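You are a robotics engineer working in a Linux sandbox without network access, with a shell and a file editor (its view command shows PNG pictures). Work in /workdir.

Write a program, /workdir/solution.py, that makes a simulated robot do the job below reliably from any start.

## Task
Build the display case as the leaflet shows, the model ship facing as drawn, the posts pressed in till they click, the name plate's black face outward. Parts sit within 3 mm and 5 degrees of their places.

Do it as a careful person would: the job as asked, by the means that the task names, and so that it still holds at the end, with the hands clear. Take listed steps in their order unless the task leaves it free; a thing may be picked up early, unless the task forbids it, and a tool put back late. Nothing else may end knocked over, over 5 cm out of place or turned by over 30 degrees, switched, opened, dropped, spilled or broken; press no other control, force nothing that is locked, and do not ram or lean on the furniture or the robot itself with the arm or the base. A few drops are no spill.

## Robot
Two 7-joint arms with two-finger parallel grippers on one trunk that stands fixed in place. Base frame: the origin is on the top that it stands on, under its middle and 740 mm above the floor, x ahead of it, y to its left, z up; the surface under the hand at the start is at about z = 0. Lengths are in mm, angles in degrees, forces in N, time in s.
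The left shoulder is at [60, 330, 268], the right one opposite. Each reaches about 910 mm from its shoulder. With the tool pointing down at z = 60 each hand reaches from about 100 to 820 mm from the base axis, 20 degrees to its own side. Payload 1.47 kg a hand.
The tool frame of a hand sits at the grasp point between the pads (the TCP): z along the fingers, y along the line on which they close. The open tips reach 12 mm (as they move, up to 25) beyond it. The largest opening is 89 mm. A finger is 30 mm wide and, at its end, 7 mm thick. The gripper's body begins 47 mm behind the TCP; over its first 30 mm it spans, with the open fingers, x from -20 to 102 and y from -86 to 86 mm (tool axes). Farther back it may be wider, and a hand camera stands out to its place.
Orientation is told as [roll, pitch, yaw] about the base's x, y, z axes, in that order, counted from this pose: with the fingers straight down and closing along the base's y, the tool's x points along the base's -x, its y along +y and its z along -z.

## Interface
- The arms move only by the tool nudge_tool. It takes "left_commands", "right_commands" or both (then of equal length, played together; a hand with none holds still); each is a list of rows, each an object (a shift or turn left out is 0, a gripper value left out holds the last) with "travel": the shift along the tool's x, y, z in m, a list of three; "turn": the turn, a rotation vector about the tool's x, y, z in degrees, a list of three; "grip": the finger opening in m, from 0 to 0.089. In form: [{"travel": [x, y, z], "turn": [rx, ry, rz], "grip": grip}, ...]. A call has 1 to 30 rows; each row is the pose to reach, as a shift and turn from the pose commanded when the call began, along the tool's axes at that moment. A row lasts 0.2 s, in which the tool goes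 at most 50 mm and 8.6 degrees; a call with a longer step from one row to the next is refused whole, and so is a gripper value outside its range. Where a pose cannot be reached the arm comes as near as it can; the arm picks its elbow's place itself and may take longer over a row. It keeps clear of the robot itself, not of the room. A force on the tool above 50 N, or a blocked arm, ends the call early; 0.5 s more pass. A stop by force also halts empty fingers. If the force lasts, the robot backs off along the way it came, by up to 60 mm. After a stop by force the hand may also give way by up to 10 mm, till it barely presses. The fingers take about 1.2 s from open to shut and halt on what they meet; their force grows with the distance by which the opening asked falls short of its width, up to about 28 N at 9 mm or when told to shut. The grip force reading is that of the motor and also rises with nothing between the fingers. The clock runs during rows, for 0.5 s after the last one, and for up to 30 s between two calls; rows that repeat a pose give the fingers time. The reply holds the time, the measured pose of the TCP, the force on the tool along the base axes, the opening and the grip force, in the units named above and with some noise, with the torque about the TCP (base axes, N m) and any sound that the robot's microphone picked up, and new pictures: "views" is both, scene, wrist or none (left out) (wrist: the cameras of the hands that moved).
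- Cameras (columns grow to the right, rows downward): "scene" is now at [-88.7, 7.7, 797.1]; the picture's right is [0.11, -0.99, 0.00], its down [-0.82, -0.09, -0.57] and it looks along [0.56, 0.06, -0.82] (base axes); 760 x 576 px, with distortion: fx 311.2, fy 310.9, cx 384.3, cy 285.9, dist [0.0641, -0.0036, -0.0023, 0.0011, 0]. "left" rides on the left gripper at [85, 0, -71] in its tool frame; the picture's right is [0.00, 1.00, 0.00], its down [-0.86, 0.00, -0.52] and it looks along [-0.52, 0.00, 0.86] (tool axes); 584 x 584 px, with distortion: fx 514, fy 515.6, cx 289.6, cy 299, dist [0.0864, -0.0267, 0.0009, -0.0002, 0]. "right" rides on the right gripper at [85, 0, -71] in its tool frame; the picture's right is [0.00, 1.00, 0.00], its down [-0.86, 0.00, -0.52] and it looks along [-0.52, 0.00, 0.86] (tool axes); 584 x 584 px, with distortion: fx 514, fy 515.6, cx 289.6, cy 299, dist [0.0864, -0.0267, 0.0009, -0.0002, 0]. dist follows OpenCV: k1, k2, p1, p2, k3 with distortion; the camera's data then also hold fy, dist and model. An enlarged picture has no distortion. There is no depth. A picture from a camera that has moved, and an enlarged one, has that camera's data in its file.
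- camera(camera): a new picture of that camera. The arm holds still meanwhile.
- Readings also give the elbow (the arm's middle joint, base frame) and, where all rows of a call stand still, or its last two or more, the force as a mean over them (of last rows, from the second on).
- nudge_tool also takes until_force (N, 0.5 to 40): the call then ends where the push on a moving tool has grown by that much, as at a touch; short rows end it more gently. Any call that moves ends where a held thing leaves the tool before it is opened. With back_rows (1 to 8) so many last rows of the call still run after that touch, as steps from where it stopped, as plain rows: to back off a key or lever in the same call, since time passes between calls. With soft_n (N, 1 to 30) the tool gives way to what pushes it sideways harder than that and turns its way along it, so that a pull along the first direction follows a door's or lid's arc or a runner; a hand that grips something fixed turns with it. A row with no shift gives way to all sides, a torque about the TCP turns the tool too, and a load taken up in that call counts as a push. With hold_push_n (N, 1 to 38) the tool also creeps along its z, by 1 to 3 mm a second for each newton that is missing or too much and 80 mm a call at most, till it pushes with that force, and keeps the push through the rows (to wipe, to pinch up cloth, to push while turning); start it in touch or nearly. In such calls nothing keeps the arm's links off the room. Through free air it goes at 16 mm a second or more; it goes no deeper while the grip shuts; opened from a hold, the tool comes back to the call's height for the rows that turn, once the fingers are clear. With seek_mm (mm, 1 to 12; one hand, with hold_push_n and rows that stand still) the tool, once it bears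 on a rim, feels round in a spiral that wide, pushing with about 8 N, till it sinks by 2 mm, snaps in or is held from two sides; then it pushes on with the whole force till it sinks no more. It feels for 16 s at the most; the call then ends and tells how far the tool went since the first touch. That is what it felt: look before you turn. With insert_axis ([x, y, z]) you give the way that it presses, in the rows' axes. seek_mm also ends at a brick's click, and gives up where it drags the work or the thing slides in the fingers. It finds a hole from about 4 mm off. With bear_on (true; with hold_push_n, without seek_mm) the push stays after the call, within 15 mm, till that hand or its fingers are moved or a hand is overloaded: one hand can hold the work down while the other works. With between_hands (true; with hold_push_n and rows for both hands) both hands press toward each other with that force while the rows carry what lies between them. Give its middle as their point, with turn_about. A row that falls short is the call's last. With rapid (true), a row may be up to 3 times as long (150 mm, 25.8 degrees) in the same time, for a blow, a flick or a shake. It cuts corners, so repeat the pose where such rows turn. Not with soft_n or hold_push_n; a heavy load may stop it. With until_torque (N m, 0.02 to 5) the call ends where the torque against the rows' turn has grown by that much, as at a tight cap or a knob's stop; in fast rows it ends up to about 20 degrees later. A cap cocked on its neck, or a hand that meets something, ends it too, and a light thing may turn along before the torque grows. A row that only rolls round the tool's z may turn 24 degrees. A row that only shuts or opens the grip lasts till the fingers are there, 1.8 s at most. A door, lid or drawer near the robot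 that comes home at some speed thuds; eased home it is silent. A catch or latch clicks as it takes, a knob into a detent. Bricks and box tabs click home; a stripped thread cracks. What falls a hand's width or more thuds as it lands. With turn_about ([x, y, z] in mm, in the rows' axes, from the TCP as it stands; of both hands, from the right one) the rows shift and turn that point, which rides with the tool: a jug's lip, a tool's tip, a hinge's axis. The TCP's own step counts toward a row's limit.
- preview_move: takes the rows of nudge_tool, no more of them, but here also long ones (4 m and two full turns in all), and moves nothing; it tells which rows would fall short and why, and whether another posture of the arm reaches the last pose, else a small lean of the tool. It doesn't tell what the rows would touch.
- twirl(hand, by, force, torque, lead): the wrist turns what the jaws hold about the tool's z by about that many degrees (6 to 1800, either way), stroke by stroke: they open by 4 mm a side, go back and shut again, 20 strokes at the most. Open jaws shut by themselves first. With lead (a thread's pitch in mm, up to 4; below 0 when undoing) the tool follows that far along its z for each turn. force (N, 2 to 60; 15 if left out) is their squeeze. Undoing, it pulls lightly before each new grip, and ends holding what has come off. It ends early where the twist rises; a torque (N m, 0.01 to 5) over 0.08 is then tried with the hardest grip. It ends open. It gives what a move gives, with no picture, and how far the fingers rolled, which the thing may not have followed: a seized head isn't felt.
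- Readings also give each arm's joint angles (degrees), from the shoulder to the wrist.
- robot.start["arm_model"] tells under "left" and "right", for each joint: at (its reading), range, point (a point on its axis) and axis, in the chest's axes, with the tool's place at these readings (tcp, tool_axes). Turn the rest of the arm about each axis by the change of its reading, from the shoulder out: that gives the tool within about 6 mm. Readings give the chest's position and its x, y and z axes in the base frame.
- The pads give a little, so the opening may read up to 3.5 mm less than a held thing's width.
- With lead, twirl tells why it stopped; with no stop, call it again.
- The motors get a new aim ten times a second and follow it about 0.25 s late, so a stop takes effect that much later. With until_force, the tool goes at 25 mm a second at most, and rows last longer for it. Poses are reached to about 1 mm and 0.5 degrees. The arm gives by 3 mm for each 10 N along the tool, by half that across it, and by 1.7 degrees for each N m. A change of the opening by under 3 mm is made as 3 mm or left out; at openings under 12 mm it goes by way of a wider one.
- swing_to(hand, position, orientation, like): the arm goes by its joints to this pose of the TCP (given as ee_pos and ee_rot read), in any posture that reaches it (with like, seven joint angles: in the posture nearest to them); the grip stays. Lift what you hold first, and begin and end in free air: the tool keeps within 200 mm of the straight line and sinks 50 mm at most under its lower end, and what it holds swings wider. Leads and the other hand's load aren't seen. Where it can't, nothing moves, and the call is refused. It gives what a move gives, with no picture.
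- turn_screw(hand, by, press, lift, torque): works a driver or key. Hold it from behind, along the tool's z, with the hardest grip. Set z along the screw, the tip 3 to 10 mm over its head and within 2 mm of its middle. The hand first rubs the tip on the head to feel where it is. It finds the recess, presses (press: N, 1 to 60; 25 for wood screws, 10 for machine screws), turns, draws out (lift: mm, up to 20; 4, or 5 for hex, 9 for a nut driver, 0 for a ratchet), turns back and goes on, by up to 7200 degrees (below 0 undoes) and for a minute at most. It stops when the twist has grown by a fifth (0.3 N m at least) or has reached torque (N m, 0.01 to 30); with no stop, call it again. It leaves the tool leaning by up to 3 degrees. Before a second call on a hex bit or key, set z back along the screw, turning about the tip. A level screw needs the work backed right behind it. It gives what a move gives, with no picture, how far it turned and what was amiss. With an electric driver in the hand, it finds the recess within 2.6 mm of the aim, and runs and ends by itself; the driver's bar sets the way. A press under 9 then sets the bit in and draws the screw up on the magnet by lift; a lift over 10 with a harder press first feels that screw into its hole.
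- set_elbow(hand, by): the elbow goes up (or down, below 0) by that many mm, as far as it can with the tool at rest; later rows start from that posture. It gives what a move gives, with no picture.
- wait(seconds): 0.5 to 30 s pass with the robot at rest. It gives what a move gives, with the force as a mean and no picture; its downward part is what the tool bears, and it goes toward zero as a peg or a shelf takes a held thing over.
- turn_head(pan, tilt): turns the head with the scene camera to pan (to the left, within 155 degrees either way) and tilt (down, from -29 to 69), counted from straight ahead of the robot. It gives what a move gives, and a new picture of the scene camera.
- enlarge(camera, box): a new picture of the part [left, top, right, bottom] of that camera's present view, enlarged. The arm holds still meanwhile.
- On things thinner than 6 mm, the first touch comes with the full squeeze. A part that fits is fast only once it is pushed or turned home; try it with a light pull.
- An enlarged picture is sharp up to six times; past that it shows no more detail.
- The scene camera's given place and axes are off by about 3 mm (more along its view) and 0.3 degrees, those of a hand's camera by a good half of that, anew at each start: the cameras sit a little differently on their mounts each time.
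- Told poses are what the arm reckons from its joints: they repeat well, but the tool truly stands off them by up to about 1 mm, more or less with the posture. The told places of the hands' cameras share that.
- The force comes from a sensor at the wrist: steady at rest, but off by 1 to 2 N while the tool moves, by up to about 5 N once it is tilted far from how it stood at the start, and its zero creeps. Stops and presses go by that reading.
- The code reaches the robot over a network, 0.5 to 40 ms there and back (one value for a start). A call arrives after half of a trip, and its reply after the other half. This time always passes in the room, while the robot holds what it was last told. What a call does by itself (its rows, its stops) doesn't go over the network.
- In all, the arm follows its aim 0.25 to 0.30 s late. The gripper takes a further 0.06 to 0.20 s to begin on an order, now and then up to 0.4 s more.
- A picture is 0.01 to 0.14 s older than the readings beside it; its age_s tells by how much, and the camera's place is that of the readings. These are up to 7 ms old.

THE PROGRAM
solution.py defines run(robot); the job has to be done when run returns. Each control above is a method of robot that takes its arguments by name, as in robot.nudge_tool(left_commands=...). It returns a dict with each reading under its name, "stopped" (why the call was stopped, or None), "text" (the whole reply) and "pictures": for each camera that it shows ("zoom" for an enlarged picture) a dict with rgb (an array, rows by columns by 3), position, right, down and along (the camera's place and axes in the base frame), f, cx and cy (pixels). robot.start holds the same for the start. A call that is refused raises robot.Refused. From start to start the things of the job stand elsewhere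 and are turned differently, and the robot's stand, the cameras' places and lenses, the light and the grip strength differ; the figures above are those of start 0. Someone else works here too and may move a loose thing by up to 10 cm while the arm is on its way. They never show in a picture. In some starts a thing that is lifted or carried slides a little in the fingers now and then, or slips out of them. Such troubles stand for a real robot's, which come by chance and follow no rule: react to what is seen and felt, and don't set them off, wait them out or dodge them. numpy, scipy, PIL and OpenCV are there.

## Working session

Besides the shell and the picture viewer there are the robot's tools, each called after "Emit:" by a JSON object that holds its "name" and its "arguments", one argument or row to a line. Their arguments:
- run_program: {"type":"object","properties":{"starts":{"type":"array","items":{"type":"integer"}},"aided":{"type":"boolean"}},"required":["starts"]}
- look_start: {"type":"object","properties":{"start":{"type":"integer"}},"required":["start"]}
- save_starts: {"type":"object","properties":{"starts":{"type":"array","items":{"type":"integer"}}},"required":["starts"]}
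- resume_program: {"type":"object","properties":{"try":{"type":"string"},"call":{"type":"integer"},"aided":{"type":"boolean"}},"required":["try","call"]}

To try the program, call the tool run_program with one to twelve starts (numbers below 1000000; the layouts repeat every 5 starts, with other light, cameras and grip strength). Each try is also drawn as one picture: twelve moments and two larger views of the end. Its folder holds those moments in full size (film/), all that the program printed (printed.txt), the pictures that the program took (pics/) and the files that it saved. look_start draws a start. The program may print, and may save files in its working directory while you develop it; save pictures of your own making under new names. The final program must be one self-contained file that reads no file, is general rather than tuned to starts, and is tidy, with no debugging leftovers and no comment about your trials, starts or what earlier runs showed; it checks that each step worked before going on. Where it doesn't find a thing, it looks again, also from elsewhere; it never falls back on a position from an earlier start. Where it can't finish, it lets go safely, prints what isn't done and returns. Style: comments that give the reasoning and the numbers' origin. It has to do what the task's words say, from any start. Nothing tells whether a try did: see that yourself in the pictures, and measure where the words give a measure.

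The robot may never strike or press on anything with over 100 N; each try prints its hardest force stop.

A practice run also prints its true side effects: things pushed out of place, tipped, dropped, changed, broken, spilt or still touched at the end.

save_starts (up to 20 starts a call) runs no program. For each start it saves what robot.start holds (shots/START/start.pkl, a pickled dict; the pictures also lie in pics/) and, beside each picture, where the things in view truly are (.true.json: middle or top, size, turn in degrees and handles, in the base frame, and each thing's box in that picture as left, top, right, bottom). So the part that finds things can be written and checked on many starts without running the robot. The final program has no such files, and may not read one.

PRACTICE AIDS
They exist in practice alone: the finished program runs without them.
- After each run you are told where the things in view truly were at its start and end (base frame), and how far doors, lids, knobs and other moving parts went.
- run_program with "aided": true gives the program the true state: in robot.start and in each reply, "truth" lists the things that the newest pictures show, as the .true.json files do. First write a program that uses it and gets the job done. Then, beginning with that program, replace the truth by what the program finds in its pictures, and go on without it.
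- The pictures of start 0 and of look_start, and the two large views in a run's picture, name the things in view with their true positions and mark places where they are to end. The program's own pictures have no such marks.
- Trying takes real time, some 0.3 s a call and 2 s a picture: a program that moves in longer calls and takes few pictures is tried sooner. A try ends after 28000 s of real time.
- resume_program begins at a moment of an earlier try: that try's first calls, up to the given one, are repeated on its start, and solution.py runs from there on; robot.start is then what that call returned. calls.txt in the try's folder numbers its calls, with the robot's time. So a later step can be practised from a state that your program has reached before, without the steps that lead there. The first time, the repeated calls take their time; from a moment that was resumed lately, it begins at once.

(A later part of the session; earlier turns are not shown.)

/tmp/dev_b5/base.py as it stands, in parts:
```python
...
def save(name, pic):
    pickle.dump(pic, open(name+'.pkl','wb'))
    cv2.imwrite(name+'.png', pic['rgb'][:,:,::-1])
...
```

View /tmp/mend.png

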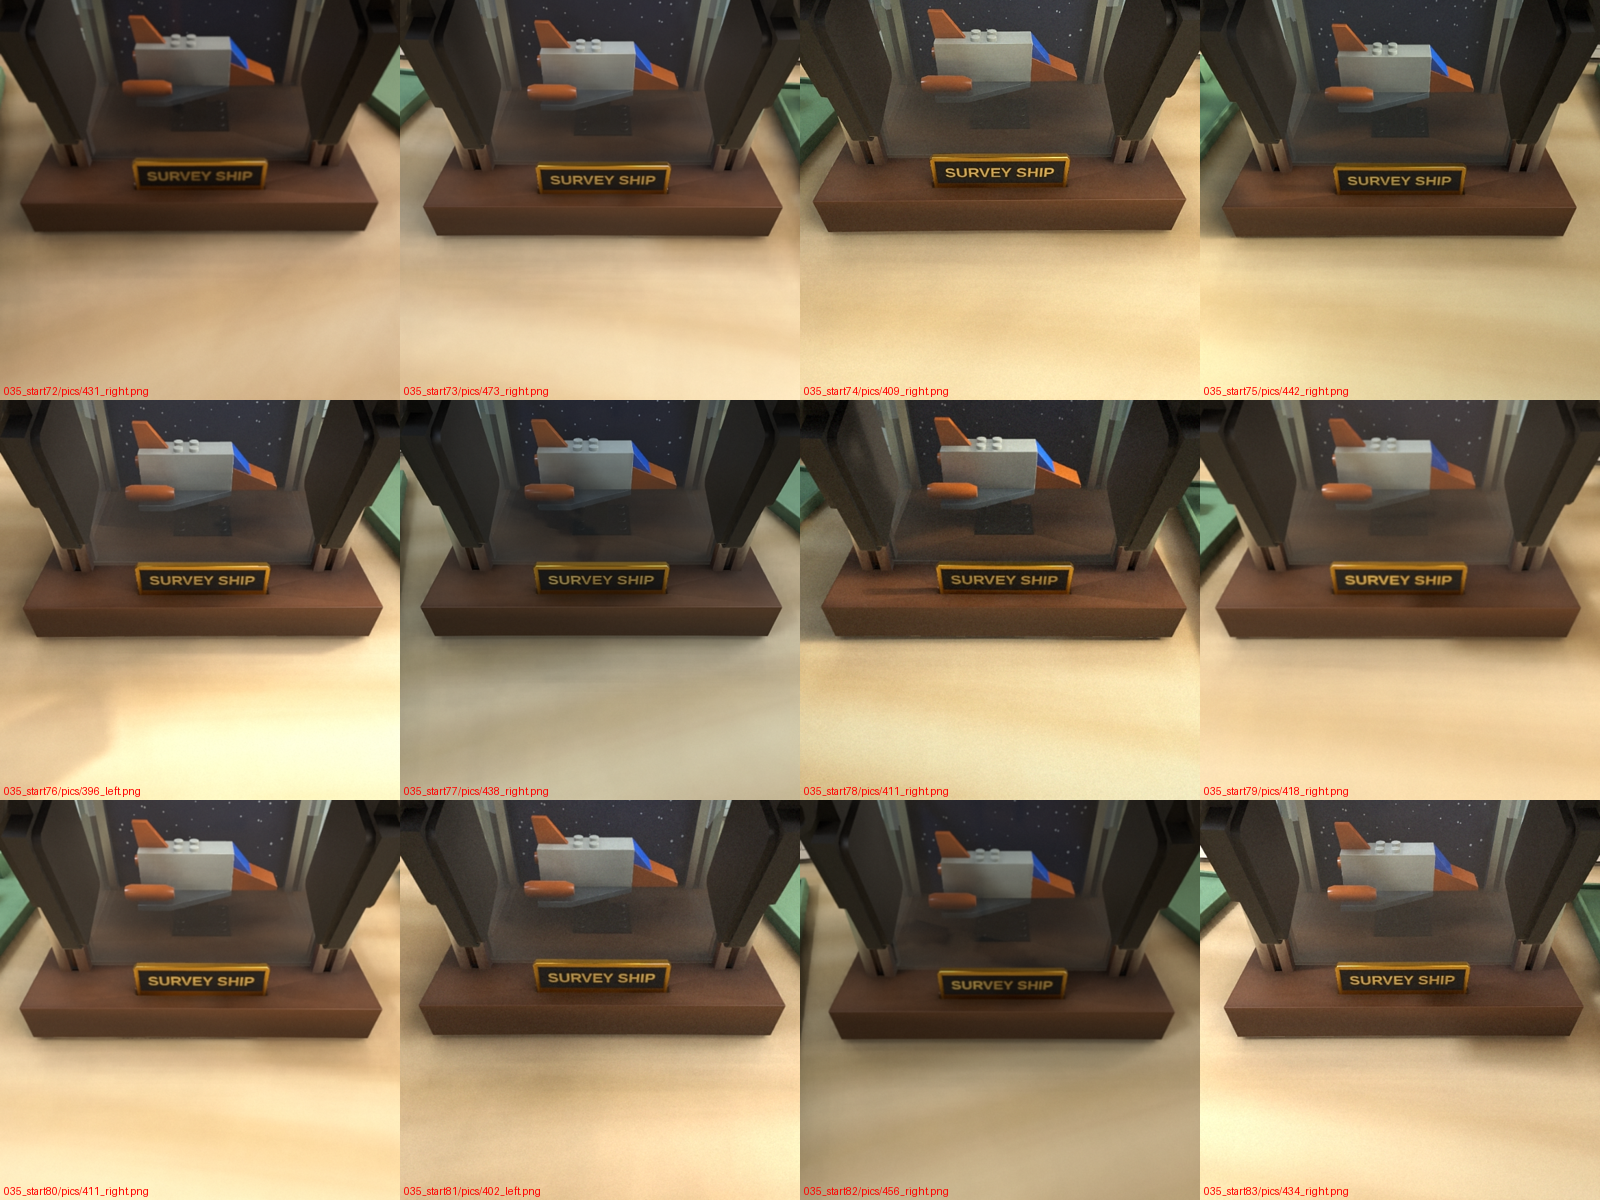

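```bash
cd /workdir; python3 - <<'E'
from PIL import Image, ImageDraw
import glob
W=Image.new('RGB',(12*165,6*165))
for r,s in enumerate((73,82,75)):
    fs=sorted(glob.glob(f'runs/035_start{s}/pics/*_left.png')+glob.glob(f'runs/035_start{s}/pics/*_right.png'))[2:]
    n=len(fs); print(s,n)
    fs=fs[:24] if s==75 else fs[8:32]
    for i,f in enumerate(fs):
        im=Image.open(f).convert('RGB').resize((165,165)); ImageDraw.Draw(im).text((2,2),f"{s} "+f.split('/')[-1][:5],fill=(255,0,0)); W.paste(im,((i%12)*165,(2*r+i//12)*165))
W.save('/tmp/mdrop.png')
E
```

```text
73 63
82 62
75 58
```

View /tmp/mdrop.png

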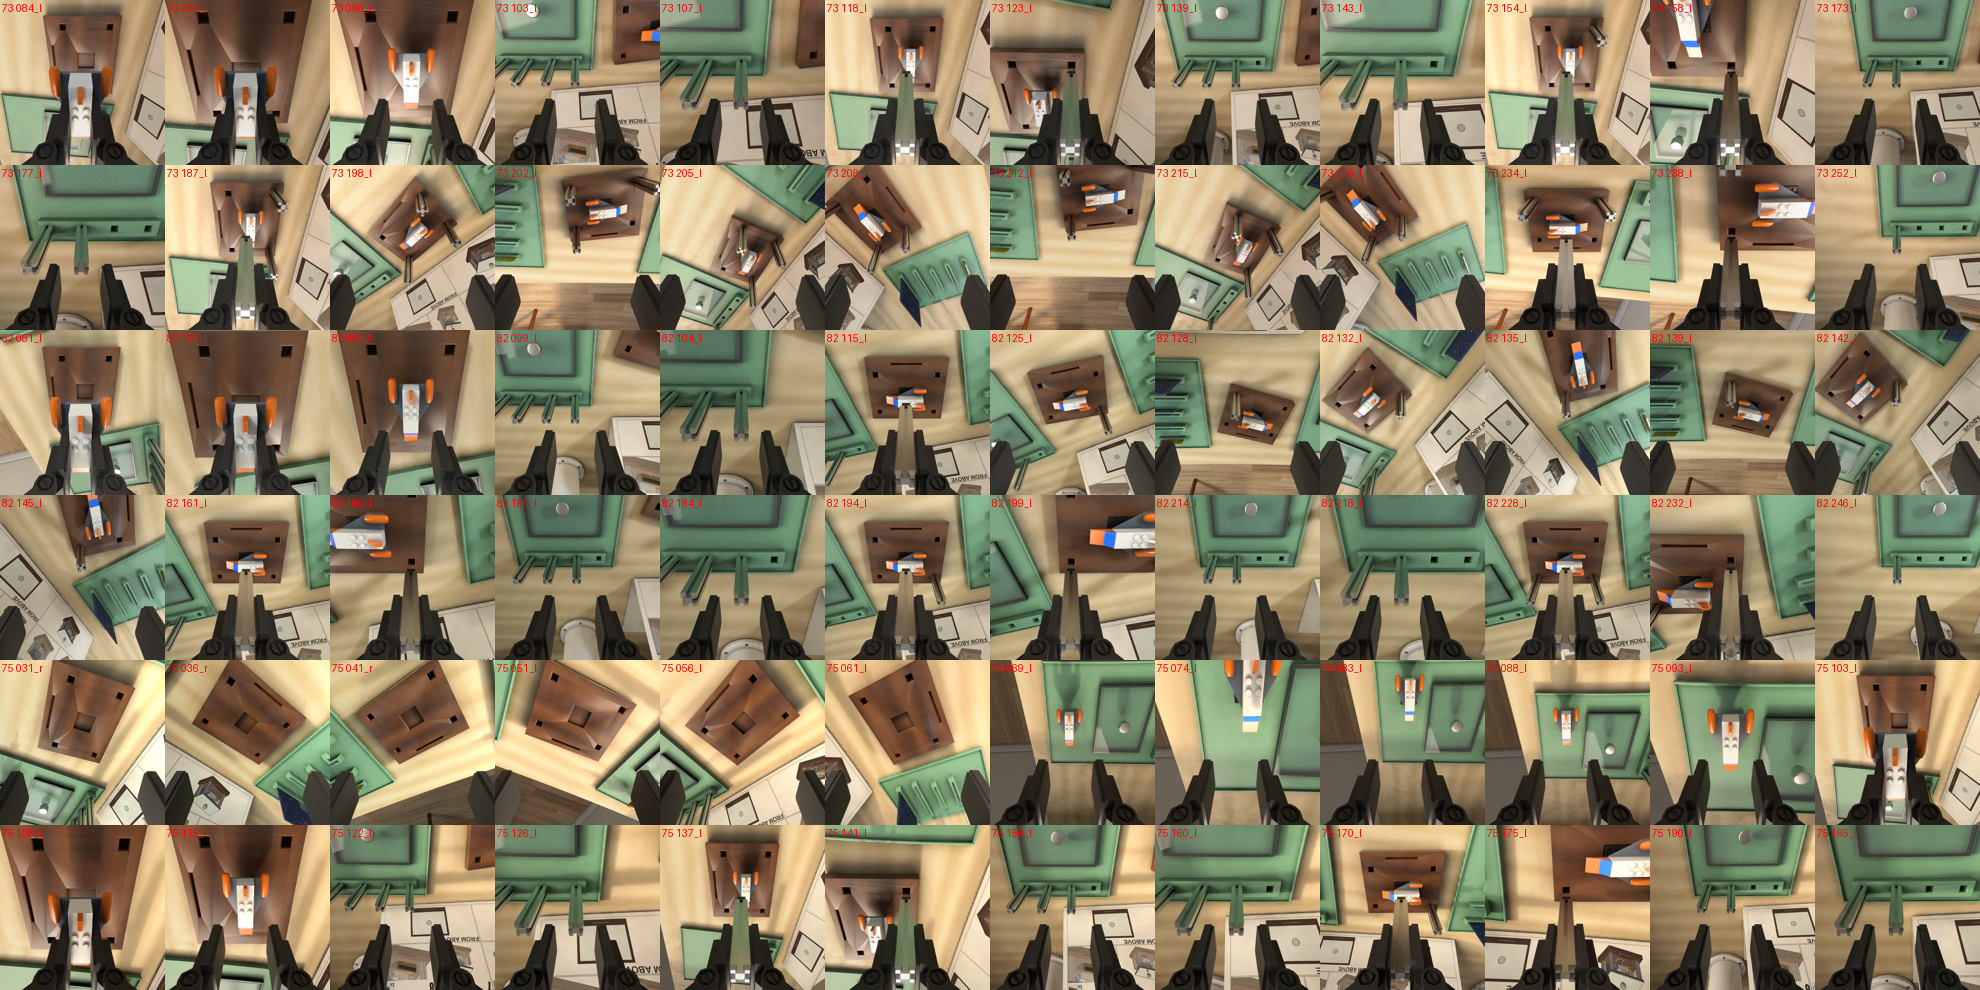

